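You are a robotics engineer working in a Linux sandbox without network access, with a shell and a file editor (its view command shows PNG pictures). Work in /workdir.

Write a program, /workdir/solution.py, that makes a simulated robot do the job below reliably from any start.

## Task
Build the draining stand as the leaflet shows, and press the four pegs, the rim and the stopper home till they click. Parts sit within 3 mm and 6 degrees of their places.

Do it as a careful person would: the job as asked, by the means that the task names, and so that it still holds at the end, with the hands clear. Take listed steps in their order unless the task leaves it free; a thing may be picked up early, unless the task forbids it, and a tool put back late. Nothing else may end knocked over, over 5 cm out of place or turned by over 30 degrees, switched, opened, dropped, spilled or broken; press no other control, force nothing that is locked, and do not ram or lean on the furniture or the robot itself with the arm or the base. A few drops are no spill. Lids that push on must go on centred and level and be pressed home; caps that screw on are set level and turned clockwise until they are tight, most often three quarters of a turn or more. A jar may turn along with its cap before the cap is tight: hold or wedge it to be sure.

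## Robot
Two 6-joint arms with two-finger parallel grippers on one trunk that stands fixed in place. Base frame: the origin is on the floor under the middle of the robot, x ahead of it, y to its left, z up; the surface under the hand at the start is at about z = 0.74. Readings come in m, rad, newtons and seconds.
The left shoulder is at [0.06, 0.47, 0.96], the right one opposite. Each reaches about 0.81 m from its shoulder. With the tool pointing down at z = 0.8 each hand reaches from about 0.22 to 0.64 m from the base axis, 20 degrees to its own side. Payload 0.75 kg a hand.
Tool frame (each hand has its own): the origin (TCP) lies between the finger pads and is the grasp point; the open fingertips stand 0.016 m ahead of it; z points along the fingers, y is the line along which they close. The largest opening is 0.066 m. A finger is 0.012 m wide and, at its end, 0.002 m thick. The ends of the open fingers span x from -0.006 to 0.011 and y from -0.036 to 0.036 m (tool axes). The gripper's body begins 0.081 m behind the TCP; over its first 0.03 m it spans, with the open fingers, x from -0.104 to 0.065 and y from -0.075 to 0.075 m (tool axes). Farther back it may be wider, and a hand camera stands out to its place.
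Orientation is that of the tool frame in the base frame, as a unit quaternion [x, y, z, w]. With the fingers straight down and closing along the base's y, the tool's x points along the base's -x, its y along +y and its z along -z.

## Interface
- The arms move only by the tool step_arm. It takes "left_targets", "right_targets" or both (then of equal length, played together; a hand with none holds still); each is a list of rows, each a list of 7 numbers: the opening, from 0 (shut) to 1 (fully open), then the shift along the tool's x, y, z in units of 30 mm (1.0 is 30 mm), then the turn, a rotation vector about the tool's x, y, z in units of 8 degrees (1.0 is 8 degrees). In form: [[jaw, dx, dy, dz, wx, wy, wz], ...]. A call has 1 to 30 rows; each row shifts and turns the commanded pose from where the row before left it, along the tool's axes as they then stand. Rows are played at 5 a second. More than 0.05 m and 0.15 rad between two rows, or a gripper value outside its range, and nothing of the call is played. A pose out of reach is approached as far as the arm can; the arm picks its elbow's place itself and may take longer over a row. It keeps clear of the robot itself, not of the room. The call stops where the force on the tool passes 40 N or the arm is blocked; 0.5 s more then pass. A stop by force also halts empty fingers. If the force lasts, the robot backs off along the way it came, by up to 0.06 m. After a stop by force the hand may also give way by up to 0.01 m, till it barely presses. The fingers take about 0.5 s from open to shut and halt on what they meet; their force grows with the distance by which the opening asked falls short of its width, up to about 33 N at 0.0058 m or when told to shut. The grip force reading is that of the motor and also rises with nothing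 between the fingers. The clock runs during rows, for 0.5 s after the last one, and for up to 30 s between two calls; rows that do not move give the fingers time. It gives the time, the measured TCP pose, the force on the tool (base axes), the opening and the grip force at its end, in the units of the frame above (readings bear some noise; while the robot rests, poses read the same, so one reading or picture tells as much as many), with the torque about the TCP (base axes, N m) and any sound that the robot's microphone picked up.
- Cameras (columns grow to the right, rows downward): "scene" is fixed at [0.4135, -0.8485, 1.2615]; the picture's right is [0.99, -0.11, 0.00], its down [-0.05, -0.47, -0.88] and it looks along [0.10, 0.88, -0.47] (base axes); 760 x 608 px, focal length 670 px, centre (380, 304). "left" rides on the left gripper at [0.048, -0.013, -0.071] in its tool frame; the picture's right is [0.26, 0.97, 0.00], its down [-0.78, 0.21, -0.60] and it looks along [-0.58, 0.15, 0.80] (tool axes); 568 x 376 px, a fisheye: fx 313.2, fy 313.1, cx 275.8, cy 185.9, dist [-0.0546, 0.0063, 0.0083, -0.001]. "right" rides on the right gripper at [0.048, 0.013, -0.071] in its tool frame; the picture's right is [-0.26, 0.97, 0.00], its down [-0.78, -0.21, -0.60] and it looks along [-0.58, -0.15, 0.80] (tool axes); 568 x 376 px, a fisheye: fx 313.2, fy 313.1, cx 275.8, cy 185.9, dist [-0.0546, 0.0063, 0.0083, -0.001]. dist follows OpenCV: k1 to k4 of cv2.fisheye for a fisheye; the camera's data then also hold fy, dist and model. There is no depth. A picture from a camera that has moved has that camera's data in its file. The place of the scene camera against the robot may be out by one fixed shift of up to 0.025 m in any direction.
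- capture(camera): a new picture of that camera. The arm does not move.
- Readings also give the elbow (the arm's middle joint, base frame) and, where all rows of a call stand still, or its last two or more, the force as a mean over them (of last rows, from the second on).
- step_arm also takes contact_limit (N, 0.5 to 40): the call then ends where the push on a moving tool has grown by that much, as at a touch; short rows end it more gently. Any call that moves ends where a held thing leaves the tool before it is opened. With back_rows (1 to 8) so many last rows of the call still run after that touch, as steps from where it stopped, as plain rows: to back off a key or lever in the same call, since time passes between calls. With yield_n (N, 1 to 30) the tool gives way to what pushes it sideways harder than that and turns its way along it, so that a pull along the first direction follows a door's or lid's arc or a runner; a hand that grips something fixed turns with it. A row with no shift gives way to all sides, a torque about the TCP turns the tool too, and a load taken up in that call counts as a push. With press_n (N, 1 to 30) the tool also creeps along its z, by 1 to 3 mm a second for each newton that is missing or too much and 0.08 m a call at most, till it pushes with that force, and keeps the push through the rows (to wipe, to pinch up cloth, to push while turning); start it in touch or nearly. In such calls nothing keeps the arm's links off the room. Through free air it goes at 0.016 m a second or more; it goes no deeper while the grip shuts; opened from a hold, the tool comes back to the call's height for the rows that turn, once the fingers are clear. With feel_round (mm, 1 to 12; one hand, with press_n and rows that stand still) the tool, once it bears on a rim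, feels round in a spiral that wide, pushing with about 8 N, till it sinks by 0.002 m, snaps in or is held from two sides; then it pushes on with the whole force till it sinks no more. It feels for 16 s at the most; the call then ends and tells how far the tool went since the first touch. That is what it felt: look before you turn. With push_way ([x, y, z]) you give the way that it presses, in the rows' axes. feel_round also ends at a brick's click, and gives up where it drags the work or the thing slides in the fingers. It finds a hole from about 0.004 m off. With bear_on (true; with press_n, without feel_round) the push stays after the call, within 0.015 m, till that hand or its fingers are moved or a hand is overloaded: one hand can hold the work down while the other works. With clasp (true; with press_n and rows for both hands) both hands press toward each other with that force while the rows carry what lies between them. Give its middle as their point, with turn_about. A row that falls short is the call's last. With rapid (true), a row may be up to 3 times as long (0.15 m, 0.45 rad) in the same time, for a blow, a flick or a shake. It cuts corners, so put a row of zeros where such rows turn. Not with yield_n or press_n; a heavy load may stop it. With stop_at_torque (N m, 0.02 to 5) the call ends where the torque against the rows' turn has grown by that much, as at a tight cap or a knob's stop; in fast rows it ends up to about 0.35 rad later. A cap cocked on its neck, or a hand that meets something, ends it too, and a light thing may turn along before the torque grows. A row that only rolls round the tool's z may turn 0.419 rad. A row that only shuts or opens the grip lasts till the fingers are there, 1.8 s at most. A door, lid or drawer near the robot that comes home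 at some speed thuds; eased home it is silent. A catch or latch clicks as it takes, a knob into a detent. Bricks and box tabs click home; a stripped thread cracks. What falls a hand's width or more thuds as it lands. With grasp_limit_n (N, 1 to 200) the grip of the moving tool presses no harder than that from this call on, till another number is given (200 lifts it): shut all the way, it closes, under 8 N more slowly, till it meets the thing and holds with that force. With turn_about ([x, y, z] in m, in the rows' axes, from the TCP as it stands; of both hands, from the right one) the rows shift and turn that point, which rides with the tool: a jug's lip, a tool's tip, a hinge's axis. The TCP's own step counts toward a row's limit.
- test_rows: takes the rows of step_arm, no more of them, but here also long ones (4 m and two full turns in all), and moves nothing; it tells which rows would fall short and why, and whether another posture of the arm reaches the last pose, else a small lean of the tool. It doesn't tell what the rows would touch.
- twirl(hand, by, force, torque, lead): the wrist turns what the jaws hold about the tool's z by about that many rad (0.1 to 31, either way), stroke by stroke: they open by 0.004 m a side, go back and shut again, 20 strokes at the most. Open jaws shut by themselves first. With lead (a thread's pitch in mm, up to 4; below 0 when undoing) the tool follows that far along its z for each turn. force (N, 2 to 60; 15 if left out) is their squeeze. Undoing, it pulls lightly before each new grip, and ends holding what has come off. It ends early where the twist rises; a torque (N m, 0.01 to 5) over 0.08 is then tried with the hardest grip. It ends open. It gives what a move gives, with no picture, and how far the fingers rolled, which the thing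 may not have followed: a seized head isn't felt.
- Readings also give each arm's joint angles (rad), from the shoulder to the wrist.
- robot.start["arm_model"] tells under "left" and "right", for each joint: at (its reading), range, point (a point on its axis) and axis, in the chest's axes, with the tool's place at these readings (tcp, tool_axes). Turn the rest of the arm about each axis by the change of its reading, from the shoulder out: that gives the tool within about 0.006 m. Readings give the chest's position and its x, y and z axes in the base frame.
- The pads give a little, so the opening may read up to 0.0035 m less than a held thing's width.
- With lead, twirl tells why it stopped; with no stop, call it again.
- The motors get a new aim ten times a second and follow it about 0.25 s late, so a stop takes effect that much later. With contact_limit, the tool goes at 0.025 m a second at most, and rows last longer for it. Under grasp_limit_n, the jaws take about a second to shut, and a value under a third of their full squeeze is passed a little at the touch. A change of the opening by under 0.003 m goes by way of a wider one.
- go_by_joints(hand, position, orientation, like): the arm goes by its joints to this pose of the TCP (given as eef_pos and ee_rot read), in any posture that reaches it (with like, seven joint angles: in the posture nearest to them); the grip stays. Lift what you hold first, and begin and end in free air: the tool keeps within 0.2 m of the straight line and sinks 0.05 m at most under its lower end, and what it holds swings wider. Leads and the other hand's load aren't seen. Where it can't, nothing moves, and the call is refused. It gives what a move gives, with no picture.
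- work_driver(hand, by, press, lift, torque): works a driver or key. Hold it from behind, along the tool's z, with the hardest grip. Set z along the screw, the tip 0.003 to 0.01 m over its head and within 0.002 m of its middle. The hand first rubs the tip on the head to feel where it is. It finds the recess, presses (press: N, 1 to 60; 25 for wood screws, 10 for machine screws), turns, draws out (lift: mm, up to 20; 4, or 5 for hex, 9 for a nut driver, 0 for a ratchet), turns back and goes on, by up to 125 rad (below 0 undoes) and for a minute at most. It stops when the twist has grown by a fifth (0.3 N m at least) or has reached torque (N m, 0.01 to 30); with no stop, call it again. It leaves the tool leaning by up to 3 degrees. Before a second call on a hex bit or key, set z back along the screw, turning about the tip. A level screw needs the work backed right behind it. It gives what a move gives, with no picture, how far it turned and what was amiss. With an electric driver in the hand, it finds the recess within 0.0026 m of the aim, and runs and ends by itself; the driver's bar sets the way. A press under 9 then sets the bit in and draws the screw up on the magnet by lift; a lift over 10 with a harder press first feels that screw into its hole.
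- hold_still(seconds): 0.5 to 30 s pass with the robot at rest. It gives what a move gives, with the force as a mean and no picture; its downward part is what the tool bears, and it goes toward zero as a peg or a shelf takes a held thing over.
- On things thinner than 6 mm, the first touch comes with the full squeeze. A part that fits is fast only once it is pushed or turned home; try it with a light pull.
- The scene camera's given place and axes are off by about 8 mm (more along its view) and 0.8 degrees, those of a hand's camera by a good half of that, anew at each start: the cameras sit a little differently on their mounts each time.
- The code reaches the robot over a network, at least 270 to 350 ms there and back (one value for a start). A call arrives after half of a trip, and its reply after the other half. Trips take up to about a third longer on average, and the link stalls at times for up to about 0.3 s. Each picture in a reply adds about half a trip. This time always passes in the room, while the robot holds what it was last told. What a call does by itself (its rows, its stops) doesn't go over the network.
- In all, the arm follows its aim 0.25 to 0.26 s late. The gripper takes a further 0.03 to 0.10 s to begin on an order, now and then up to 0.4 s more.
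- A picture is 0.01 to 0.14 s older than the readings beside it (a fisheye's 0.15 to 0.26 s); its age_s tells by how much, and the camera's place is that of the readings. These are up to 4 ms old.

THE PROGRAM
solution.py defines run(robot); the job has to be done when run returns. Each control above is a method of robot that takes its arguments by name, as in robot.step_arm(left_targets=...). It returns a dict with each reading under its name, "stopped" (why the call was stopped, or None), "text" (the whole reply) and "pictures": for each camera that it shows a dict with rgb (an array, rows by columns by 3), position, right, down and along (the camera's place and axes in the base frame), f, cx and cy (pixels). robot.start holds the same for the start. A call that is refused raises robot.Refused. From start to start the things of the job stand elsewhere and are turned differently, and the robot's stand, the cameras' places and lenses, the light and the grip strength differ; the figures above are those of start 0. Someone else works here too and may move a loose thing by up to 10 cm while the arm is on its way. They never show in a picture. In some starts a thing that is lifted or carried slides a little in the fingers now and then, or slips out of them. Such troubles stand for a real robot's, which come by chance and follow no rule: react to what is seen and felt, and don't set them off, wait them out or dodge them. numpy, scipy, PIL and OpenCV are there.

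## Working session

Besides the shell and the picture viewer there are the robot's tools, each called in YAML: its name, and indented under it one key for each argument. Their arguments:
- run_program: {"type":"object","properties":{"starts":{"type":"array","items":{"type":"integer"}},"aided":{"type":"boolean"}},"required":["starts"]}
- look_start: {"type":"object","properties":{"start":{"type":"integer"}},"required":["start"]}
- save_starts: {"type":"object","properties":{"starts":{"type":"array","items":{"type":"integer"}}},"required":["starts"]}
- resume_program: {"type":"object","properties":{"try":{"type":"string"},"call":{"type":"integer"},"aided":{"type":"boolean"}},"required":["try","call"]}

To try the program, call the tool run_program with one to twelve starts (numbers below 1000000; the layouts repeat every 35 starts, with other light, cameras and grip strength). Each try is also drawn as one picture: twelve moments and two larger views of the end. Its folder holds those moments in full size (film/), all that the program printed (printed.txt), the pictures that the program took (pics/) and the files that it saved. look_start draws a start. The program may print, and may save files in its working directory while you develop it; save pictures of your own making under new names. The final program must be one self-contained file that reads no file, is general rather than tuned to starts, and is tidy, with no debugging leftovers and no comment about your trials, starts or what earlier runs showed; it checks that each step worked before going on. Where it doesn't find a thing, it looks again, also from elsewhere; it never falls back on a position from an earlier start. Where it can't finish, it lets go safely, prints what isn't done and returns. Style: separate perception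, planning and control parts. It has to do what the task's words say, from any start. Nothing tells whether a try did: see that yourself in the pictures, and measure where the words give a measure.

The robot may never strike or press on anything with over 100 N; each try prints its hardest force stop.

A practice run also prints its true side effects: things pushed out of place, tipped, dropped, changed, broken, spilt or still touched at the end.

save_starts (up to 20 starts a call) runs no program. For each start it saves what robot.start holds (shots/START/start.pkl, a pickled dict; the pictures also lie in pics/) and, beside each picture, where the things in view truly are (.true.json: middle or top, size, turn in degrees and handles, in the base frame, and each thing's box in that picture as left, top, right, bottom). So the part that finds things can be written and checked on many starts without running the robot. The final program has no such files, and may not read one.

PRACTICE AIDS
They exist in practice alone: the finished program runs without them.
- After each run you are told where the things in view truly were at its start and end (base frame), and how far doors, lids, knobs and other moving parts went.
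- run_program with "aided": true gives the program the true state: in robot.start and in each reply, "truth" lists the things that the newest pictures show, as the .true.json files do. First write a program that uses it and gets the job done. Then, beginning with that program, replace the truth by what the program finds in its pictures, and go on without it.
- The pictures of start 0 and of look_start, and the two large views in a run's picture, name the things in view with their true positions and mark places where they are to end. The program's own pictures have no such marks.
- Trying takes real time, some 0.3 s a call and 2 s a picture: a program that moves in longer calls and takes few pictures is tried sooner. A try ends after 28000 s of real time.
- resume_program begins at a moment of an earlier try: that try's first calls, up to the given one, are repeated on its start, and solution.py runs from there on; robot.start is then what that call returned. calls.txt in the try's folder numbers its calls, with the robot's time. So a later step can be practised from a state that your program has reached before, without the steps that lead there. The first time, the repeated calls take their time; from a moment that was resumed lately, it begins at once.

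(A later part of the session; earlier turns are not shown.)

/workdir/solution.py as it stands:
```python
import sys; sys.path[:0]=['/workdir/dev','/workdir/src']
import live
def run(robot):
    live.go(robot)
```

View /workdir/v/s.png

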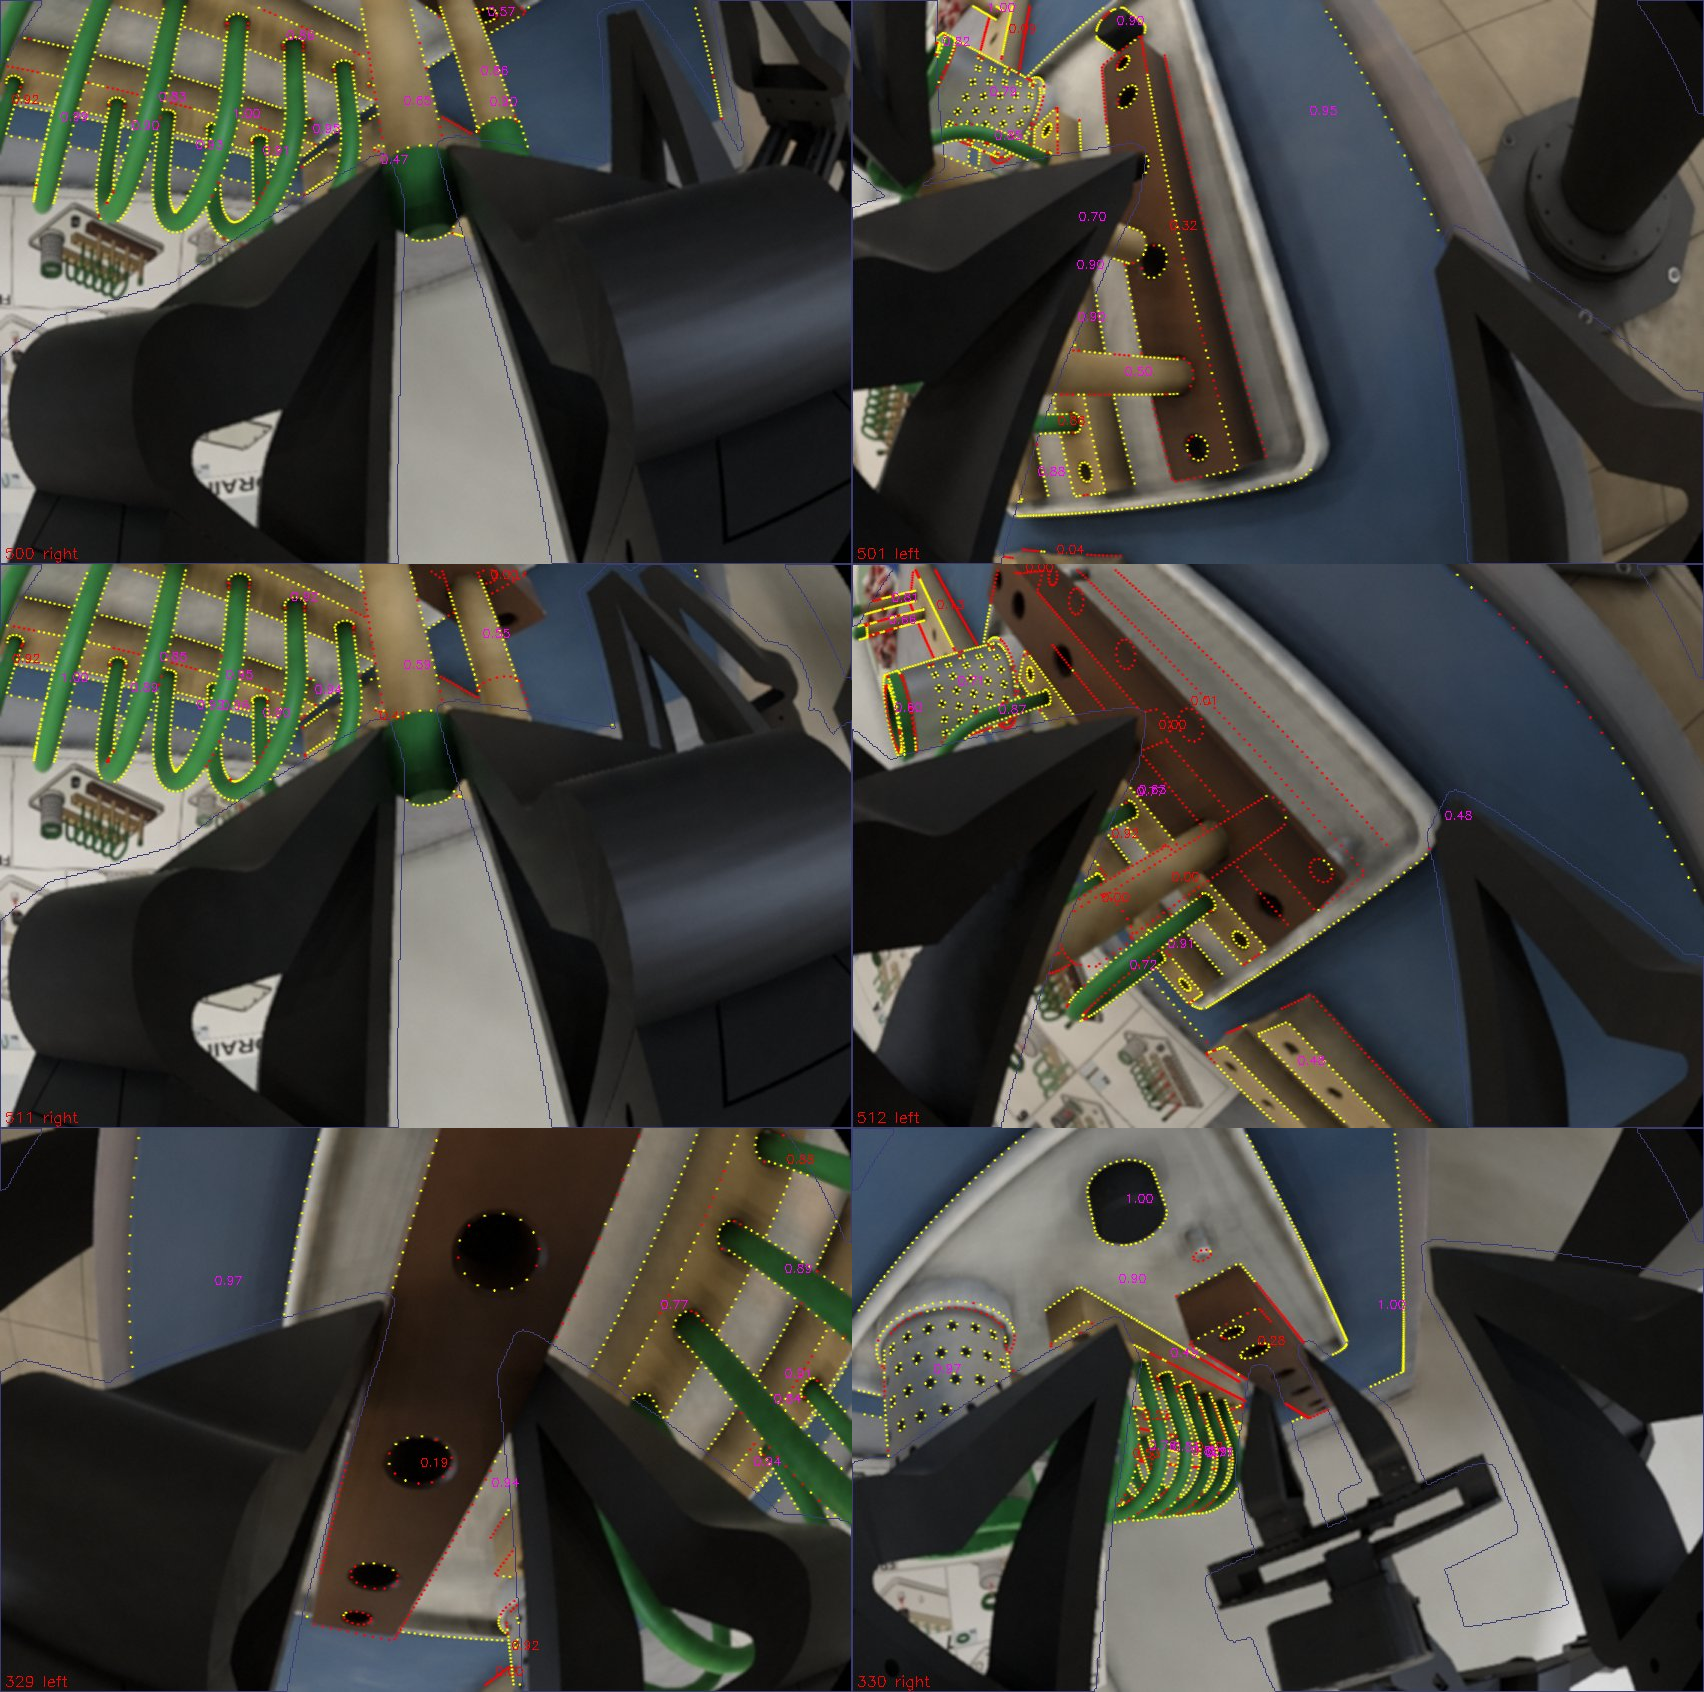

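```bash
cd /workdir; wc -l src/*.py; cat mk.py; ls; ls runs 2>/dev/null | tail -30
```

```text
   114 src/a_geometry.py
   282 src/b_shapes.py
   226 src/c_parts.py
   147 src/d_camera.py
   171 src/e_fitting.py
    68 src/f_kinematics.py
   364 src/g_scene.py
   247 src/h_finding.py
   205 src/i_planning.py
   298 src/j_grasping.py
   200 src/k_control.py
   433 src/l_job.py
  2755 total
"""mk.py            -> dev stub for a whole run
mk.py RUN CALL [job] -> dev stub that resumes from a checkpoint
mk.py final      -> the self-contained program"""
import sys,glob,re
a=sys.argv[1:]
if a[:1]==['final']:
    text='\n\n'.join(''.join(l for l in open(f) if not l.rstrip().endswith('# DEV')).strip('\n')+'\n' for f in sorted(glob.glob('/workdir/src/[a-z]_*.py')))
    text=re.sub(r'\n{4,}','\n\n\n',text)
    text=text.replace('surprise: float','surprise: float').replace('float(np.sqrt(moved @ pull)),\n               )','float(np.sqrt(moved @ pull)))')
    open(a[1] if len(a)>1 else '/workdir/solution.py','w').write(text)
else:
    args=''
    if a:
        d=glob.glob(f'/workdir/runs/{a[0]}*')[0]; args=f", resume='{d}/cp{int(a[1]):04d}.pkl', base={a[1]}"
        if len(a)>2: args+=f", job=__import__('jobs').{a[2]}"
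    open('/workdir/solution.py','w').write(f"import sys; sys.path[:0]=['/workdir/dev','/workdir/src']\nimport live\ndef run(robot):\n    live.go(robot{args})\n")
dev
leaf.py
mk.py
mont.py
old
pics
runs
shots
solution.py
src
start0
tr.py
v
002_start1
004_start0
005_start8
006_start15
006_start8
007_start15
008_start0
008_start3
009_start0
009_start15
009_start17
009_start20
009_start21
009_start24
009_start28
009_start29
009_start33
009_start34
009_start6
009_start7
010_start8
011_start8
012_start70
012_start77
012_start78
012_start99
```

```bash
cd /workdir; cat src/l_job.py
```

```text
from k_control import *  # DEV
# ======================================================================================
# Control, part 2: both hands and their cameras together.
# ======================================================================================

# Where the camera looks from and to in the survey, for the left hand; the right one mirrors it.
SURVEY = [((0.36, 0.17, 1.10), (0.54, 0.04)), ((0.43, 0.25, 1.05), (0.53, 0.06)), ((0.26, 0.13, 1.06), (0.40, 0.03)),
          ((0.27, 0.31, 1.06), (0.42, 0.28)), ((0.46, 0.34, 1.07), (0.66, 0.30)), ((0.48, 0.56, 1.05), (0.60, 0.42)),
          ((0.27, 0.50, 1.06), (0.43, 0.49)), ((0.38, 0.60, 1.05), (0.39, 0.42))]
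AROUND = np.array([(0, 0, 0), (1, 0, 0), (-1, 0, 0), (0, 1, 0), (0, -1, 0)])


class Crew:
    """Both hands: keeps them out of each other's way and looks through their cameras."""

    def __init__(self, robot):
        self.scene = Scene(robot.start)
        self.hands = {arm: Hand(robot, self.scene, arm) for arm in self.scene.arms}
        self.random = np.random.default_rng(0)

    def free_arms(self):
        return [arm for arm in self.scene.arms if not self.scene.held(arm)]

    def park(self, arm):
        self.hands[arm].travel(arm.solve(pose((0.27, 0.46 * arm.side, 1.02), DOWNWARD)))

    def go(self, arm, goal, gap=None, then=()):
        """Takes an arm to a posture; the other one makes way if it is near that or the postures to come."""
        scene, other, postures = self.scene, self.scene.other(arm), np.array([goal, *then])
        if np.isnan(postures).any():
            raise Setback(f"the {arm.name} arm cannot reach")
        near = Room(scene, arm, OPENING)
        near.obstacles, near.floor = arm_body(other), 0
        if near.clearance(postures).min() < 18 * MM or route(Room(scene, arm), goal) is None:
            self.park(other)
        self.hands[arm].travel(goal, gap)

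    def look(self, arms, *suspects):
        """Takes a picture with each of some arms and learns from them; tells which of the suspects were seen."""
        views = [self.hands[arm].snap() for arm in arms]
        if any([self.scene.observe(view, *suspects) for view in views][1:]):
            self.scene.observe(views[0])
        return [thing for thing in suspects if any(convincing(view.fits[thing]) for view in views)]

    def watch(self, arm, points, own=(), then=(), afresh=False):
        """Brings an idle arm's camera to where it sees some points, clear of the other arm's postures to come."""
        scene, worker = self.scene, self.scene.other(arm)
        beside = [worker.camera()[:3, 3]] + [arm.camera()[:3, 3]] * afresh
        keep_off = [body for joints in then for body in arm_body(worker, joints)]
        now = 0 if afresh else view_worth(scene, arm, arm.joints, points, own, beside)
        for _ in range(3 if now < 0.6 else 0):
            goal, worth = vantage(scene, arm, points, own, beside, keep_off, self.random)
            hook('say', f'   watch {now:.2f} -> {worth:.2f}')  # DEV
            if worth < 1.35 * now + 0.02:
                return
            if route(Room(scene, arm), goal) is not None:
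                return self.hands[arm].travel(goal, OPENING)

    def confirm(self, arms, thing, *others):
        """Looks at a thing that may have moved, if need be from elsewhere too; tells whether it was seen."""
        if thing in self.look(arms, *others, thing):
            return True
        for arm in sorted(self.free_arms(), key=lambda each: each is arms[0]):
            self.watch(arm, carry(thing.pose, thing.shape.skin[::len(thing.shape.skin) // 20]), [thing], afresh=True)
            if thing in self.look([arm], *others, thing):
                return True
        return False

    def survey(self, wander=0.0):
        """Views of the whole table, from points that stray from the usual ones by up to some distance."""
        views = []
        for arm in self.free_arms():
            self.park(self.scene.other(arm))
            for eye, target in SURVEY:
                mirror, stray = np.array([1, arm.side, 1]), self.random.uniform(-wander, wander, 3) * (1, 1, 0)
                goal = looking(arm, eye * mirror + stray, np.r_[target, MAT_TOP] * mirror)
                if within_limits(arm, goal):
                    self.hands[arm].travel(goal, OPENING)
                    views.append(self.hands[arm].snap())
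        return views

    def scan(self, middle):
        """Views from several sides of the table round a point."""
        scene, views = self.scene, []
        points = np.r_[middle[:2], MAT_TOP + 15 * MM] + np.vstack([AROUND * 0.04, AROUND[1:] * 0.1])
        unknown = (Shape([], [Block(130, 130, 0, 110)]), pose((*middle[:2], MAT_TOP)))
        for arm in [arm for arm in self.free_arms() for _ in range(2)]:
            goal, worth = vantage(scene, arm, points, (), [view.picture.pose[:3, 3] for view in views], [unknown], self.random, 0.22)
            if worth > 0.03 and route(Room(scene, arm), goal) is not None:
                self.hands[arm].travel(goal, OPENING)
                views.append(self.hands[arm].snap())
                scene.observe(views[-1])
        return views

    def seek(self, thing, hints=()):
        """Finds a thing again: near where it last was, or else anywhere on the table."""
        scene, views = self.scene, []
        for wider in range(3):
            fresh = self.survey(0.03 * wider) if wider else self.scan(thing.middle)
            for view in fresh if wider else ():
                scene.observe(view)
            views += fresh
            if views and (find_base(scene, views) if thing is scene.base else find_loose(scene, thing, views, [thing.pose, thing.taken_from, *hints])):
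                for view in views:
                    scene.observe(view)
                return
        raise Setback(f"the {thing.kind.name} cannot be found")


# ======================================================================================
# Control, part 3: handling the parts.
# ======================================================================================

PUSHES = (3, 7, 11, 15)     # N, one after the other until a part clicks


class Handler:
    """Picks things up, puts them down or into their seats, and slides the base."""

    def __init__(self, crew):
        self.crew, self.scene, self.hands = crew, crew.scene, crew.hands

    def grip(self, thing, grasp):
        """Closes a hand on a thing, after a look at whether it is still there."""
        arm, hand, name = grasp.arm, self.hands[grasp.arm], thing.kind.name
        hook('say', f' grip {name} {arm.name} cost {grasp.cost:.1f} {grasp.hold.point} lean {angle_between((thing.pose @ grasp.tool)[:3, 2], -EZ) / DEG:.0f} gap {grasp.gap * 1e3:.0f}')  # DEV
        planned = thing.pose @ grasp.tool
        over = arm.solve(shifted(planned, HOVER * EZ))
        self.crew.go(arm, over, None if np.isnan(over).any() else hand.widest(over, grasp.gap), [arm.solve(planned)])
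        if not self.crew.confirm([arm], thing):
            if thing is self.scene.base:
                self.crew.seek(thing)
            else:
                thing.lose()
            raise Setback(f"the {name} is not where it was")
        tool = thing.pose @ grasp.tool
        if norm(difference(tool, planned) * np.repeat([1, 0.05], 3)) > 8 * MM or norm(arm.joints - over) > 0.1:
            raise Setback(f"the {name} lies otherwise than it seemed")
        hand.glide(shifted(tool, 11 * MM * EZ), 10 * MM, gap=grasp.gap)
        if hand.settle(tool, 1.4 * MM, PINCH)[2] > (grasp.hold.depth + 2) * MM:
            raise Setback(f"the fingers do not get down beside the {name}")
        hand.shut()
        hook('say', f'   gripped {arm.gap * 1e3:.1f} of {grasp.hold.width}')  # DEV
        if not max(grasp.width - 4.5 * MM, 1.5 * MM) < arm.gap < grasp.width + 2.5 * MM:
            raise Setback(f"the grip on the {name} is {arm.gap / MM:.0f} mm wide")

    def take(self, thing, grasp):
        self.grip(thing, grasp)
        thing.attach(grasp.arm)
        pinch = carry(thing.unknown.value, np.array(grasp.hold.point) * MM)
        if abs(pinch[1]) < 5 * MM:
            thing.unknown.value = shifted(thing.unknown.value, -pinch[1] * EY)
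        self.scene.shake([thing], thing.play(scatter(0.8 * MM, 1.5 * DEG), carry(grasp.arm.tool(), PINCH)))

    def lift(self, thing):
        self.hands[thing.holder].rise(35 * MM)
        seen = self.crew.look([thing.holder], thing)
        hook('held', self, thing, seen)  # DEV

    def let_go(self, arm, gap=None):
        thing, hand = self.scene.held(arm), self.hands[arm]
        if thing:
            thing.detach()
        hand.open(gap or release_gap(arm.gap + 1 * MM))

    def set_down(self, thing, places):
        """Puts a held thing on the table, at the first of some places that will do."""
        scene, arm, hand = self.scene, thing.holder, self.hands[thing.holder]
        place = next((chosen for place in places if (chosen := choose_placing(scene, thing, place[None], arm.gap)) is not None), None)
        if place is None:
            raise Setback(f"the {thing.kind.name} cannot be put down as it is held")

        def tool(height):
            return shifted(place, height * MM * EZ) @ inverse(thing.unknown.value)

        self.crew.go(arm, arm.solve(tool(35)), then=[arm.solve(tool(0))])
        scene.shake([thing], thing.sliding(1 * MM, 2 * DEG))
        self.crew.look([arm], thing)
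        hand.glide(tool(7))
        hand.glide(tool(0), 4 * MM, push=1)
        self.let_go(arm)
        landed = shifted(place, (thing.middle - carry(place, thing.shape.middle)) * (1, 1, 0))
        thing.expect(landed, thing.play(lying_flat(2 * MM, 3 * DEG, 0.3 * MM, 0.3 * DEG), place=landed) + thing.spin(landed, 3 * DEG), scene.mat)
        hand.rise(HOVER)
        if not self.crew.confirm([arm], thing):
            thing.lose()

    def discard(self, thing):
        """Puts a held thing on some free spot: in a pose in which it rests, or failing that as it hangs."""
        resting_ways = [turn(EZ * yaw) @ rest for rest in thing.kind.rests for yaw in np.arange(0, 360, 45) * DEG]
        spots = [itertools.islice(free_spots(self.scene, thing, ways, ()), 30) for ways in (resting_ways, [thing.pose[:3, :3]])]
        self.set_down(thing, itertools.chain(*spots))

    def put_aside(self, thing, grasp, place):
        hook('say', f' aside {thing.kind.name} to {place[:3, 3] * 1e3} yaw {yaw_of(place) / DEG:.0f}')  # DEV
        self.take(thing, grasp)
        self.lift(thing)
        self.set_down(thing, [place])

    def haul(self, shift):
        """Slides the base by a wall that faces the way it is to go."""
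        scene, base = self.scene, self.scene.base
        facing = [unit(base.pose[:3, :3] @ np.multiply(hold.point, (1, 1, 0))) @ unit(shift) for hold in WALL_HOLDS]
        holds = [replace(hold, cost=0.5 * (1 - way)) for hold, way in zip(WALL_HOLDS, facing) if abs(way) > 0.7]
        grasp = best_grasp(scene, base, shifted(base.pose, shift)[None], holds=holds)
        if grasp is None:
            raise Setback("no hand can slide the base")
        arm, hand = grasp.arm, self.hands[grasp.arm]
        self.grip(base, grasp)
        start = arm.tool()
        try:
            hand.glide(shifted(start, 0.1 * shift + 2.5 * MM * EZ), 5 * MM)
            hand.glide(shifted(start, shift + 1.5 * MM * EZ), 8 * MM)
        finally:
            scene.shake(scene.stand(), lying_flat(4 * MM, 3 * DEG, 0, 0), pose((arm.tool()[:3, 3] - start[:3, 3]) * (1, 1, 0)))
        self.let_go(arm)
        hand.rise(2 * HOVER)
        if not self.crew.confirm([arm], base):
            self.crew.seek(base)
        hook('say', f'   hauled {base.pose[:3, 3] * 1e3} {yaw_of(base.pose) / DEG:.1f}')  # DEV

    def bring_over(self, step, afresh):
        """Holds a part over its seat and measures both with both cameras."""
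        scene, part, kind, arm = self.scene, step.part, step.part.kind, step.part.holder
        idle = scene.other(arm)
        for _ in range(2):
            place = choose_placing(scene, part, step.release_place[None], arm.gap)
            if place is None:
                self.discard(part)
                raise Setback(f"the {kind.name} cannot be put in as it was held")
            over, *then = [arm.solve(step.tool(place, height)) for height in (kind.entry + 15, kind.drop, 55)]
            self.crew.go(arm, over, then=then)
            mouths = feet_of(kind, step.place) + (kind.entry + 3) * MM * EZ
            ring = AROUND * 9 * MM + np.abs(AROUND).sum(axis=1, keepdims=True) * 6 * MM * EZ
            self.crew.watch(idle, (mouths[:, None] + ring).reshape(-1, 3), [part], then, afresh)
            scene.shake([part], part.sliding(1 * MM, 2 * DEG))
            seen = self.crew.look([arm, idle], scene.base, part)
            hook('report', self, step, f'over {[t.kind.name for t in seen]}')  # DEV
            if scene.base not in seen and not self.crew.confirm([idle], scene.base):
                self.crew.seek(scene.base)
            elif part not in seen and not self.crew.confirm([arm], part):
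                raise Setback(f"the {kind.name} is not seen in the hand")
            beside, _, lean = step.errors()
            if beside < 9 * MM and lean < 5 * DEG:
                return
        raise Setback(f"the {kind.name} does not come to hang over its seat")

    def enter(self, step, spread):
        """Lowers a part lightly until it passes the mouth of its seat; it goes up again where it meets the rim."""
        part, kind, hand = step.part, step.part.kind, self.hands[step.part.holder]
        place, feet = step.nearest_place(), carry(part.unknown.value, carry(inverse(part.pose), feet_of(kind, part.pose)))
        aside = spread * turn(EZ * self.crew.random.uniform(0, np.pi))[0]
        for offset in (0 * aside, aside, -aside):
            hand.settle(shifted(step.tool(place, kind.entry + 3), offset), 0.8 * MM, feet)
            hook('report', self, step, 'aligned')  # DEV
            hand.glide(shifted(step.tool(place, kind.entry - 7), offset), 3 * MM)
            hook('report', self, step, 'pecked')  # DEV
            if step.engaged:
                return
            hand.glide(shifted(hand.arm.tool(), 9 * MM * EZ), 5 * MM)
        raise Setback(f"the {kind.name} does not enter its seat")

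    def press(self, step):
        """Pushes a part home: harder and harder until it clicks, if it is one that does."""
        kind, hand, place = step.part.kind, self.hands[step.part.holder], step.nearest_place()
        for push in PUSHES if kind.clicks else PUSHES[:1]:
            hand.glide(step.tool(place, 0), 4 * MM, push=push)
            hook('report', self, step, f'press {push}')  # DEV
            if hand.clicked or not -4 * MM < step.height < 7 * MM:
                break
        if not hand.clicked and step.height > 3.5 * MM:
            raise Setback(f"the {kind.name} sticks on its way home")

    def leave(self, step):
        """Lets go of a part in its seat, and sees whether it is home."""
        scene, part, kind, arm = self.scene, step.part, step.part.kind, step.part.holder
        step.clicked |= kind.clicks and self.hands[arm].clicked
        place = step.nearest_place()
        self.let_go(arm, arm.gap + 5 * MM if kind.drop else None)
        part.expect(place, part.play(lying_flat(1 * MM, 1 * DEG, 3 * MM, 1.5 * DEG), place=place) + part.spin(place, 3 * DEG), scene.base)
        self.hands[arm].rise(HOVER)
        seen = self.crew.confirm([arm, scene.other(arm)], part, scene.base)
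        hook('report', self, step, f'left {seen} {step.clicked} rel {(inverse(scene.base.pose) @ part.pose)[:3, 3] * 1e3}')  # DEV
        if not (step.clicked or seen):
            part.lose()
            raise Setback(f"the {kind.name} is not seen in its seat")
        if not (step.clicked or step.home):
            raise Setback(f"the {kind.name} is not home")
        part.rests_on = scene.base

    def recover(self):
        """Opens fingers that hold nothing, and takes the hands up from whatever they are near."""
        for arm, hand in self.hands.items():
            if not self.scene.held(arm) and hand.jaw == 0:
                self.let_go(arm)
            if Room(self.scene, arm).clearance(arm.joints[None])[0] < 8 * MM:
                hand.rise(30 * MM)


# ======================================================================================
# The job.
# ======================================================================================


class Builder:
    """Works through the leaflet, and tries a step again when it does not work."""

    def __init__(self, robot):
        self.crew = Crew(robot)
        self.scene, self.handler, self.stretches = self.crew.scene, Handler(self.crew), []

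    def take_stock(self, attempt):
        scene = self.scene
        views = self.crew.survey(0.02 * attempt)
        agreement = calibrate(scene, views)
        hook('say', f'stock {agreement:.2f} cast {scene.left.cast} {scene.right.cast}')  # DEV
        if agreement < 0.5:
            raise Setback("the mat and the base are not made out")
        for thing in (scene.bar, *scene.rails, scene.sleeve, scene.rim, scene.grid, scene.stopper):
            find_loose(scene, thing, views)
        for view in views:
            scene.observe(view)
        scene.surveyed, self.stretches = True, leaflet(scene)

    def find_lost(self, attempt):
        for thing in self.scene.things:
            if not thing.found:
                self.crew.seek(thing)

    def bring_base(self, steps, attempt):
        """Slides the base to where the hands can best do some steps, after clearing its way."""
        scene, handler = self.scene, self.handler
        for thing in filter(None, map(scene.held, scene.arms)):
            handler.discard(thing)
        self.find_lost(attempt)
        shift = choose_shift(scene, [(near_arms(scene, step.part), step.part.kind, step.seat) for step in steps])
        hook('say', f'base shift {shift * 1e3}')  # DEV
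        for thing in scene.known(scene.mat, scene.hoop_holder, scene.peg_holder, *scene.stand()) if norm(shift) else ():
            if gap_between(thing.shape, thing.pose, [lane(scene, shift)]) < 5 * MM:
                _, grasp, place = plan_staging(scene, thing, [lane(scene, shift)])
                if grasp is None:
                    raise Setback(f"the {thing.kind.name} cannot be taken out of the base's way")
                handler.put_aside(thing, grasp, place)
        for leg in (shift * EX, shift * EY):
            if norm(leg):
                handler.haul(leg)

    def fetch(self, step):
        """Takes a step's part with a grip that suits its seat, by way of a better spot if need be."""
        scene, part, place = self.scene, step.part, step.release_place
        grasp = best_grasp(scene, part, place[None])
        if not step.engaged and (grasp is None or grasp.cost > 2.5):
            cost, first, spot = plan_staging(scene, part, onward=place)
            hook('say', f' direct {grasp and grasp.cost} staged {cost}')  # DEV
            if first and (grasp is None or cost < grasp.cost):
                self.handler.put_aside(part, first, spot)
                grasp = best_grasp(scene, part, place[None]) if part.found else None
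        if grasp is None:
            raise Setback(f"no hand can take the {part.kind.name} to its seat")
        self.handler.take(part, grasp)

    def mount(self, step, attempt):
        """Does a step, or goes on with it from wherever its part is."""
        scene, handler, part = self.scene, self.handler, step.part
        if not part.found:
            self.crew.seek(part, [step.place])
        if not part.holder:
            if step.home:
                part.rests_on = scene.base
                return
            self.fetch(step)
            if not step.engaged:
                handler.lift(part)
        try:
            if not step.engaged:
                handler.bring_over(step, afresh=attempt % 3 == 2)
                handler.enter(step, spread=min(attempt, 3) * 0.6 * MM)
            if not part.kind.drop:
                handler.press(step)
        except Setback:
            if not (part.holder and self.crew.hands[part.holder].clicked):
                raise
        finally:
            scene.shake(scene.stand(), lying_flat(0.7 * MM, 0.3 * DEG, 0, 0))
            for carrier in step.carriers:
                scene.shake([carrier.part], lying_flat(0.25 * MM, 0.1 * DEG, 0, 0))
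        handler.leave(step)

    def persist(self, action, *arguments, attempts):
        """Tries an action until it works; tells whether it did."""
        for attempt in range(attempts):
            try:
                if attempt:
                    self.handler.recover()
                action(*arguments, attempt)
                return True
            except Setback as setback:
                print(f"Setback: {setback}.")
                hook('say', f'SETBACK {setback}')  # DEV
        return False

    def build(self):
        if not self.stretches and not self.persist(self.take_stock, attempts=3):
            return
        for steps in self.stretches:
            hook('checkpoint', self, None)  # DEV
            if not any(step.done for step in steps):
                self.persist(self.bring_base, steps, attempts=4)
            for step in steps:
                if not step.done: hook('checkpoint', self, step.part)  # DEV
                if not step.done and not self.persist(self.mount, step, attempts=9):
                    return

    def finish(self, attempt):
        """Puts down whatever is still held and takes both hands clear."""
        self.handler.recover()
        for thing in filter(None, map(self.scene.held, self.scene.arms)):
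            self.handler.discard(thing)
        for arm in self.scene.arms:
            self.crew.park(arm)

    def work(self):
        self.build()
        self.persist(self.finish, attempts=3)
        left = [step.part.kind.name for steps in self.stretches for step in steps if not step.done]
        if left or not self.stretches:
            print("Not done:", ", ".join(left) or "the whole stand")
        else:
            print("The stand is built.")


def run(robot):
    Builder(robot).work()
```

```bash
cd /workdir; cat src/a_geometry.py src/b_shapes.py
```

```text
import itertools
from dataclasses import dataclass, replace
from functools import cached_property, lru_cache

import cv2
import numpy as np
from scipy.spatial import ConvexHull
from scipy.spatial.transform import Rotation

# ======================================================================================
# Geometry. Poses are 4 x 4 matrices in the base frame; lengths are in m, angles in rad.
# ======================================================================================

MM = 0.001
DEG = np.pi / 180
EX, EY, EZ = np.eye(3)


def unit(v):
    v = np.asarray(v, float)
    return v / np.maximum(np.linalg.norm(v, axis=-1, keepdims=True), 1e-12)


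def norm(v):
    return float(np.linalg.norm(v))


def skew(v):
    return np.array([[0, -v[2], v[1]], [v[2], 0, -v[0]], [-v[1], v[0], 0]])


def turn(vector):
    """The rotation matrix of a rotation vector."""
    return cv2.Rodrigues(np.asarray(vector, float))[0]


def turn_of(rotation):
    """The rotation vector of a rotation matrix."""
    return Rotation.from_matrix(rotation).as_rotvec()


def turn_between(a, b):
    """The smallest rotation that takes direction a to direction b."""
    a, b = unit(a), unit(b)
    axis = np.cross(a, b)
    if norm(axis) < 1e-9:
        axis = np.cross(a, EX if abs(a[0]) < 0.9 else EY)
    return turn(unit(axis) * np.arctan2(norm(np.cross(a, b)), a @ b))


def pose(position=(0, 0, 0), rotation=np.eye(3)):
    """One pose or, from many positions or rotations, many."""
    matrix = np.zeros(np.broadcast_shapes(np.shape(position)[:-1], np.shape(rotation)[:-2]) + (4, 4))
    matrix[..., :3, :3], matrix[..., :3, 3], matrix[..., 3, 3] = rotation, position, 1
    return matrix


def flat_pose(x, y, z, yaw=0.0):
    return pose((x, y, z), turn(EZ * yaw))


def inverse(matrix):
    return pose(-matrix[:3, :3].T @ matrix[:3, 3], matrix[:3, :3].T)


def carry(matrix, points):
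    return np.asarray(points) @ matrix[:3, :3].T + matrix[:3, 3]


def shifted(matrix, shift):
    return pose(matrix[..., :3, 3] + shift, matrix[..., :3, :3])


def nudged(matrix, step):
    """A pose shifted by step[:3] and turned about its own origin by step[3:] (outer axes)."""
    return pose(matrix[:3, 3] + step[:3], turn(step[3:]) @ matrix[:3, :3])


def difference(a, b):
    """The step that nudges pose b onto pose a."""
    return np.r_[a[:3, 3] - b[:3, 3], turn_of(a[:3, :3] @ b[:3, :3].T)]


def lever(origin, point):
    """Turns a step taken about one origin into the same motion taken about another point."""
    matrix = np.eye(6)
    matrix[:3, 3:] = -skew(point - origin)
    return matrix


def in_axes(rotation):
    """Turns a step given in some axes into the outer axes."""
    return np.kron(np.eye(2), rotation)


def scatter(shift, angle):
    """The covariance of a step from its standard deviations along and about the axes."""
    return np.diag(np.r_[np.broadcast_to(shift, 3), np.broadcast_to(angle, 3)] ** 2)


def ramp(value, low, high):
    return np.clip((value - low) / (high - low), 0, 1)


def yaw_of(matrix):
    return float(np.arctan2(matrix[1, 0], matrix[0, 0]))


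def angle_between(a, b):
    return float(np.arccos(np.clip(unit(a) @ unit(b), -1, 1)))


def wrap(angle, period=2 * np.pi):
    return (angle + period / 2) % period - period / 2
from a_geometry import *  # DEV
# ======================================================================================
# Shapes: the edges that a thing shows to a camera, and the room that it takes up.
# Their constructors take millimetres.
# ======================================================================================

GREEN, WOOD, BROWN, WHITE, BLACK, BLUE, STEEL = range(7)

# An outline parts a colour from any other, a crease a bright face from a darker one,
# a spot is the crease round one of the sleeve's perforations, and a seam is any change of shade.
OUTLINE, CREASE, SPOT, SEAM = range(4)


@dataclass
class Edges:
    """Samples of edges: place, tangent and the way to the side that has the colour (or is brighter)."""
    point: np.ndarray
    tangent: np.ndarray
    inward: np.ndarray
    colour: np.ndarray
    kind: np.ndarray
    weight: np.ndarray

    @staticmethod
    def of(point, tangent, inward, colour, kind, weight=1.0):
        n = len(point)
        return Edges(point, np.broadcast_to(tangent, (n, 3)), np.broadcast_to(inward, (n, 3)),
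                     np.full(n, colour), np.full(n, kind), np.full(n, weight))

    @staticmethod
    def join(pieces):
        return Edges(*(np.concatenate(column) for column in zip(*(vars(p).values() for p in pieces))))

    def __getitem__(self, chosen):
        return Edges(*(column[chosen] for column in vars(self).values()))

    def __len__(self):
        return len(self.point)


def circle(count, x=0, y=0):
    """A round plan for a sweep: points and their outward normals."""
    angle = (np.arange(count) + 0.5) * 2 * np.pi / count
    return np.tile([x * MM, y * MM, 0.0], (count, 1)), np.c_[np.cos(angle), np.sin(angle), np.zeros(count)]


def rectangle(half_x, half_y, spacing, radius=0.0, x=0, y=0):
    """A plan for a sweep: points round a rectangle with rounded corners and their outward normals."""
    points, normals = [], []
    for quarter in range(4):
        spin = turn(EZ * quarter * np.pi / 2)
        a, b = (half_x, half_y) if quarter % 2 == 0 else (half_y, half_x)
        count = max(5, int(2 * (b - radius) / spacing))
        side = [(a, t, 0) for t in ((np.arange(count) + 0.5) / count * 2 - 1) * (b - radius)]
        out = [EX] * count
        steps = int(np.ceil(2 * radius / spacing))
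        for angle in (np.arange(steps) + 0.5) / max(steps, 1) * np.pi / 2:
            out.append((np.cos(angle), np.sin(angle), 0))
            side.append((a - radius + radius * out[-1][0], b - radius + radius * out[-1][1], 0))
        points.append(np.array(side) @ spin.T)
        normals.append(np.array(out) @ spin.T)
    return (np.vstack(points) + (x, y, 0)) * MM, np.vstack(normals)


class Sweep:
    """A profile of (outward offset, height) corners, counter-clockwise, swept round a plan.

    Corners named in creases show even between two faces, the flatter one being the brighter.
    The outline is of the given kind and weight.
    """

    def __init__(self, plan, profile, colour, creases=None, outline=(OUTLINE, 1.0)):
        self.centre, self.outward = plan
        self.profile = np.array(profile, float) * MM
        self.colour, self.creases, self.outline = colour, creases or {}, outline
        self.tangent = np.cross(EZ, self.outward)
        self.rings = self.centre + self.profile[:, 0, None, None] * self.outward + self.profile[:, 1, None, None] * EZ
        step = unit(np.diff(self.profile, axis=0))
        self.along = step[:, 0, None, None] * self.outward + step[:, 1, None, None] * EZ
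        self.normals = step[:, 1, None, None] * self.outward - step[:, 0, None, None] * EZ
        self.convex = step[:-1, 0] * step[1:, 1] - step[:-1, 1] * step[1:, 0] > 0
        self.brighter_after = np.abs(step[1:, 0]) > np.abs(step[:-1, 0])
        self.round = bool(np.ptp(self.centre, axis=0).max() < 1e-9)

    def edges(self, eye):
        facing = np.sum(unit(eye - self.rings[:-1]) * self.normals, axis=2)
        pieces = []
        for k in np.flatnonzero(self.convex) + 1:
            ring, before, after = self.rings[k], facing[k - 1], facing[k]
            border = (before > 0) != (after > 0)
            if k in self.creases:
                shown = (before > 0.12) & (after > 0.12)
                if not self.outline or self.outline[0] == SEAM:
                    shown = (after if self.brighter_after[k - 1] else before) > 0.12
                    border &= ~shown
                bright = self.along[k] if self.brighter_after[k - 1] else -self.along[k - 1]
                pieces.append(Edges.of(ring[shown], self.tangent[shown], bright[shown], self.colour, CREASE, self.creases[k]))
            if self.outline:
                inward = -(self.normals[k - 1] + self.normals[k])
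                pieces.append(Edges.of(ring[border], self.tangent[border], inward[border], self.colour, *self.outline))
        return pieces + (self.flanks(eye) if self.round and self.outline else [])

    def flanks(self, eye):
        """The straight outlines of the outer walls of a round thing."""
        offset = eye - self.centre[0]
        bearing, distance = np.arctan2(offset[1], offset[0]), max(norm(offset[:2]), 1e-9)
        pieces = []
        for (r0, z0), (r1, z1) in zip(self.profile[:-1], self.profile[1:]):
            if z1 - z0 < 2.5 * MM:
                continue
            cosine = (r0 + (r1 - r0) * (offset[2] - z0) / (z1 - z0)) / distance
            if abs(cosine) > 0.98:
                continue
            count = max(2, int((z1 - z0) / (2 * MM)))
            t = ((np.arange(count) + 0.5) / count)[:, None]
            for side in (1, -1):
                out = turn(EZ * (bearing + side * np.arccos(cosine)))[:, 0]
                low, high = self.centre[0] + r0 * out + z0 * EZ, self.centre[0] + r1 * out + z1 * EZ
                pieces.append(Edges.of(low + t * (high - low), unit(high - low), -out, self.colour, *self.outline))
        return pieces


class Holes:
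    """The mouths of dark holes, given by their middles, their axes and their radii."""

    def __init__(self, centres, axes, radii, colour, kind=CREASE, weight=1.0, count=14):
        centres = np.array(centres, float)
        axes, radii = np.broadcast_to(axes, centres.shape), np.broadcast_to(radii, len(centres))
        outward = np.array([circle(count)[1] @ turn_between(EZ, axis).T for axis in axes])
        self.axis = np.repeat(axes, count, axis=0)
        ring = (centres[:, None] + radii[:, None, None] * outward).reshape(-1, 3) * MM
        outward = outward.reshape(-1, 3)
        self.all = Edges.of(ring, np.cross(self.axis, outward), outward, colour, kind, weight)

    def edges(self, eye):
        return [self.all[np.sum(unit(eye - self.all.point) * self.axis, axis=1) > 0.35]]


class Wire:
    """A round wire along a line of points."""

    def __init__(self, line, radius, colour):
        self.line, self.radius, self.colour = line * MM, radius * MM, colour
        self.tangent = unit(np.gradient(line, axis=0))

    def edges(self, eye):
        across = np.cross(self.tangent, unit(eye - self.line))
        clear = np.linalg.norm(across, axis=1) > 0.2
        across = unit(across[clear])
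        return [Edges.of(self.line[clear] + side * self.radius * across, self.tangent[clear], -side * across,
                         self.colour, OUTLINE) for side in (1, -1)]


class Block:
    """A solid box with its faces along the axes."""

    def __init__(self, half_x, half_y, low, high, x=0, y=0):
        self.low, self.high = np.array([x - half_x, y - half_y, low]) * MM, np.array([x + half_x, y + half_y, high]) * MM

    def cuts(self, eye, points, grown):
        """Which of the lines from the eye to the points pass through the solid."""
        way = points - eye
        way = np.where(np.abs(way) < 1e-9, 1e-9, way)
        a, b = (self.low - grown - eye) / way, (self.high + grown - eye) / way
        return np.maximum(np.minimum(a, b).max(axis=1), 0) < np.minimum(np.maximum(a, b).min(axis=1), 1)

    def distance(self, points):
        beyond = np.maximum(self.low - points, points - self.high)
        return np.linalg.norm(np.maximum(beyond, 0), axis=-1) + np.minimum(beyond.max(axis=-1), 0)


class Tube:
    """A solid tube, or with no bore a rod, along z."""

    def __init__(self, bore, radius, low, high, x=0, y=0):
        self.centre, self.bore, self.radius = np.array([x, y]) * MM, bore * MM, radius * MM
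        self.low, self.high = np.array([x - radius, y - radius, low]) * MM, np.array([x + radius, y + radius, high]) * MM

    def cuts(self, eye, points, grown):
        way = points - eye
        rise = np.where(np.abs(way[:, 2]) < 1e-9, 1e-9, way[:, 2])
        a, b = (self.low[2] - grown - eye[2]) / rise, (self.high[2] + grown - eye[2]) / rise
        first, last = np.maximum(np.minimum(a, b), 0), np.minimum(np.maximum(a, b), 1)
        start, flat = eye[:2] - self.centre, way[:, :2]
        nearest = np.clip(-(flat @ start) / np.maximum(np.sum(flat ** 2, axis=1), 1e-12), first, last)
        off = [np.linalg.norm(start + t[:, None] * flat, axis=1) for t in (nearest, first, last)]
        return (first < last) & (off[0] < self.radius + grown) & (np.maximum(off[1], off[2]) > self.bore - grown)

    def distance(self, points):
        off = np.linalg.norm(points[..., :2] - self.centre, axis=-1)
        across = np.maximum(off - self.radius, self.bore - off) if self.bore else off - self.radius
        along = np.maximum(self.low[2] - points[..., 2], points[..., 2] - self.high[2])
        return np.hypot(np.maximum(across, 0), np.maximum(along, 0)) + np.minimum(np.maximum(across, along), 0)


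class Beads:
    """A row of solid balls."""

    def __init__(self, centres, radius):
        self.centres, self.radius = centres * MM, radius * MM
        self.low, self.high = self.centres.min(axis=0) - self.radius, self.centres.max(axis=0) + self.radius

    def cuts(self, eye, points, grown):
        way, to_balls = points - eye, self.centres - eye
        length2 = np.sum(way ** 2, axis=1)[:, None]
        dots = way @ to_balls.T
        t = np.clip(dots / length2, 0, 1)
        gap2 = np.sum(to_balls ** 2, axis=1) - 2 * t * dots + t * t * length2
        return gap2.min(axis=1) < (self.radius + grown) ** 2

    def distance(self, points):
        gap2 = np.sum(points ** 2, axis=-1)[..., None] - 2 * points @ self.centres.T + np.sum(self.centres ** 2, axis=1)
        return np.sqrt(np.maximum(gap2.min(axis=-1), 0)) - self.radius


class Hull:
    """A convex solid, given by its corners in metres."""

    def __init__(self, corners):
        self.corners, self.low, self.high = corners, corners.min(axis=0), corners.max(axis=0)
        hull = ConvexHull(corners)
        self.triangles, self.planes = corners[hull.simplices], np.unique(hull.equations.round(6), axis=0)

    def cuts(self, eye, points, grown):
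        normals = self.planes[:, :3]
        outside, rate = normals @ eye + self.planes[:, 3] - grown, (points - eye) @ normals.T
        t = -outside / np.where(np.abs(rate) < 1e-9, 1e-9, rate)
        return np.where(rate <= -1e-9, t, 0).max(axis=1).clip(0) < np.where(rate > -1e-9, t, 1).min(axis=1).clip(max=1)

    def distance(self, points):
        beyond = np.linalg.norm(np.maximum(np.maximum(self.low - points, points - self.high), 0), axis=-1)
        faces = (points @ self.planes[:, :3].T + self.planes[:, 3]).max(axis=-1)
        return np.where(faces > 0, np.maximum(faces, beyond), faces)

    def surface(self, spacing):
        """The corners, and further points spread over the faces."""
        shares = np.array([(a, b, 24 - a - b) for a in range(25) for b in range(25 - a)]) / 24
        points, chosen = (shares @ self.triangles).reshape(-1, 3), [self.corners[0]]
        points = np.vstack([self.corners, points])
        gaps = np.full(len(points), np.inf)
        while gaps.max() > 0.7 * spacing:
            gaps = np.minimum(gaps, np.linalg.norm(points - chosen[-1], axis=1))
            chosen.append(points[len(chosen) if len(chosen) < len(self.corners) else np.argmax(gaps)])
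        return np.array(chosen)


class Shape:
    """A thing in its own frame: the origin is in the middle of its foot, z is up."""

    def __init__(self, drawing, solids):
        self.drawing, self.solids = drawing, solids
        self.low, self.high = np.min([s.low for s in solids], axis=0), np.max([s.high for s in solids], axis=0)
        self.middle, half = (self.low + self.high) / 2, (self.high - self.low) / 2
        self.size = norm(half)
        self.bounds = Block(*half[:2] / MM, self.low[2] / MM, self.high[2] / MM, *self.middle[:2] / MM)

    def edges(self, eye):
        """The edges that show from a point in the thing's frame."""
        found = Edges.join([piece for element in self.drawing for piece in element.edges(eye)])
        return found[~self.hides(eye, found.point + 1.5 * MM * unit(eye - found.point), -0.7 * MM)]

    def hides(self, eye, points, grown):
        hidden = np.zeros(len(points), bool)
        near = np.flatnonzero(self.bounds.cuts(eye, points, grown))
        if len(near):
            for solid in self.solids:
                hidden[near] |= solid.cuts(eye, points[near], grown)
        return hidden

    def distance(self, points):
        return np.min([solid.distance(points) for solid in self.solids], axis=0)

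    @cached_property
    def skin(self):
        """Points spread over the thing's surface."""
        axes = [np.linspace(a, b, int((b - a) / (7 * MM)) + 2) for a, b in zip(self.low, self.high)]
        points = np.array(list(itertools.product(*axes)))
        points = points[np.abs(self.distance(points)) < 4 * MM]
        for _ in range(2):
            slope = np.stack([self.distance(points + 1e-4 * e) - self.distance(points - 1e-4 * e) for e in np.eye(3)], axis=1)
            points = points - unit(slope) * self.distance(points)[:, None]
        return points
```

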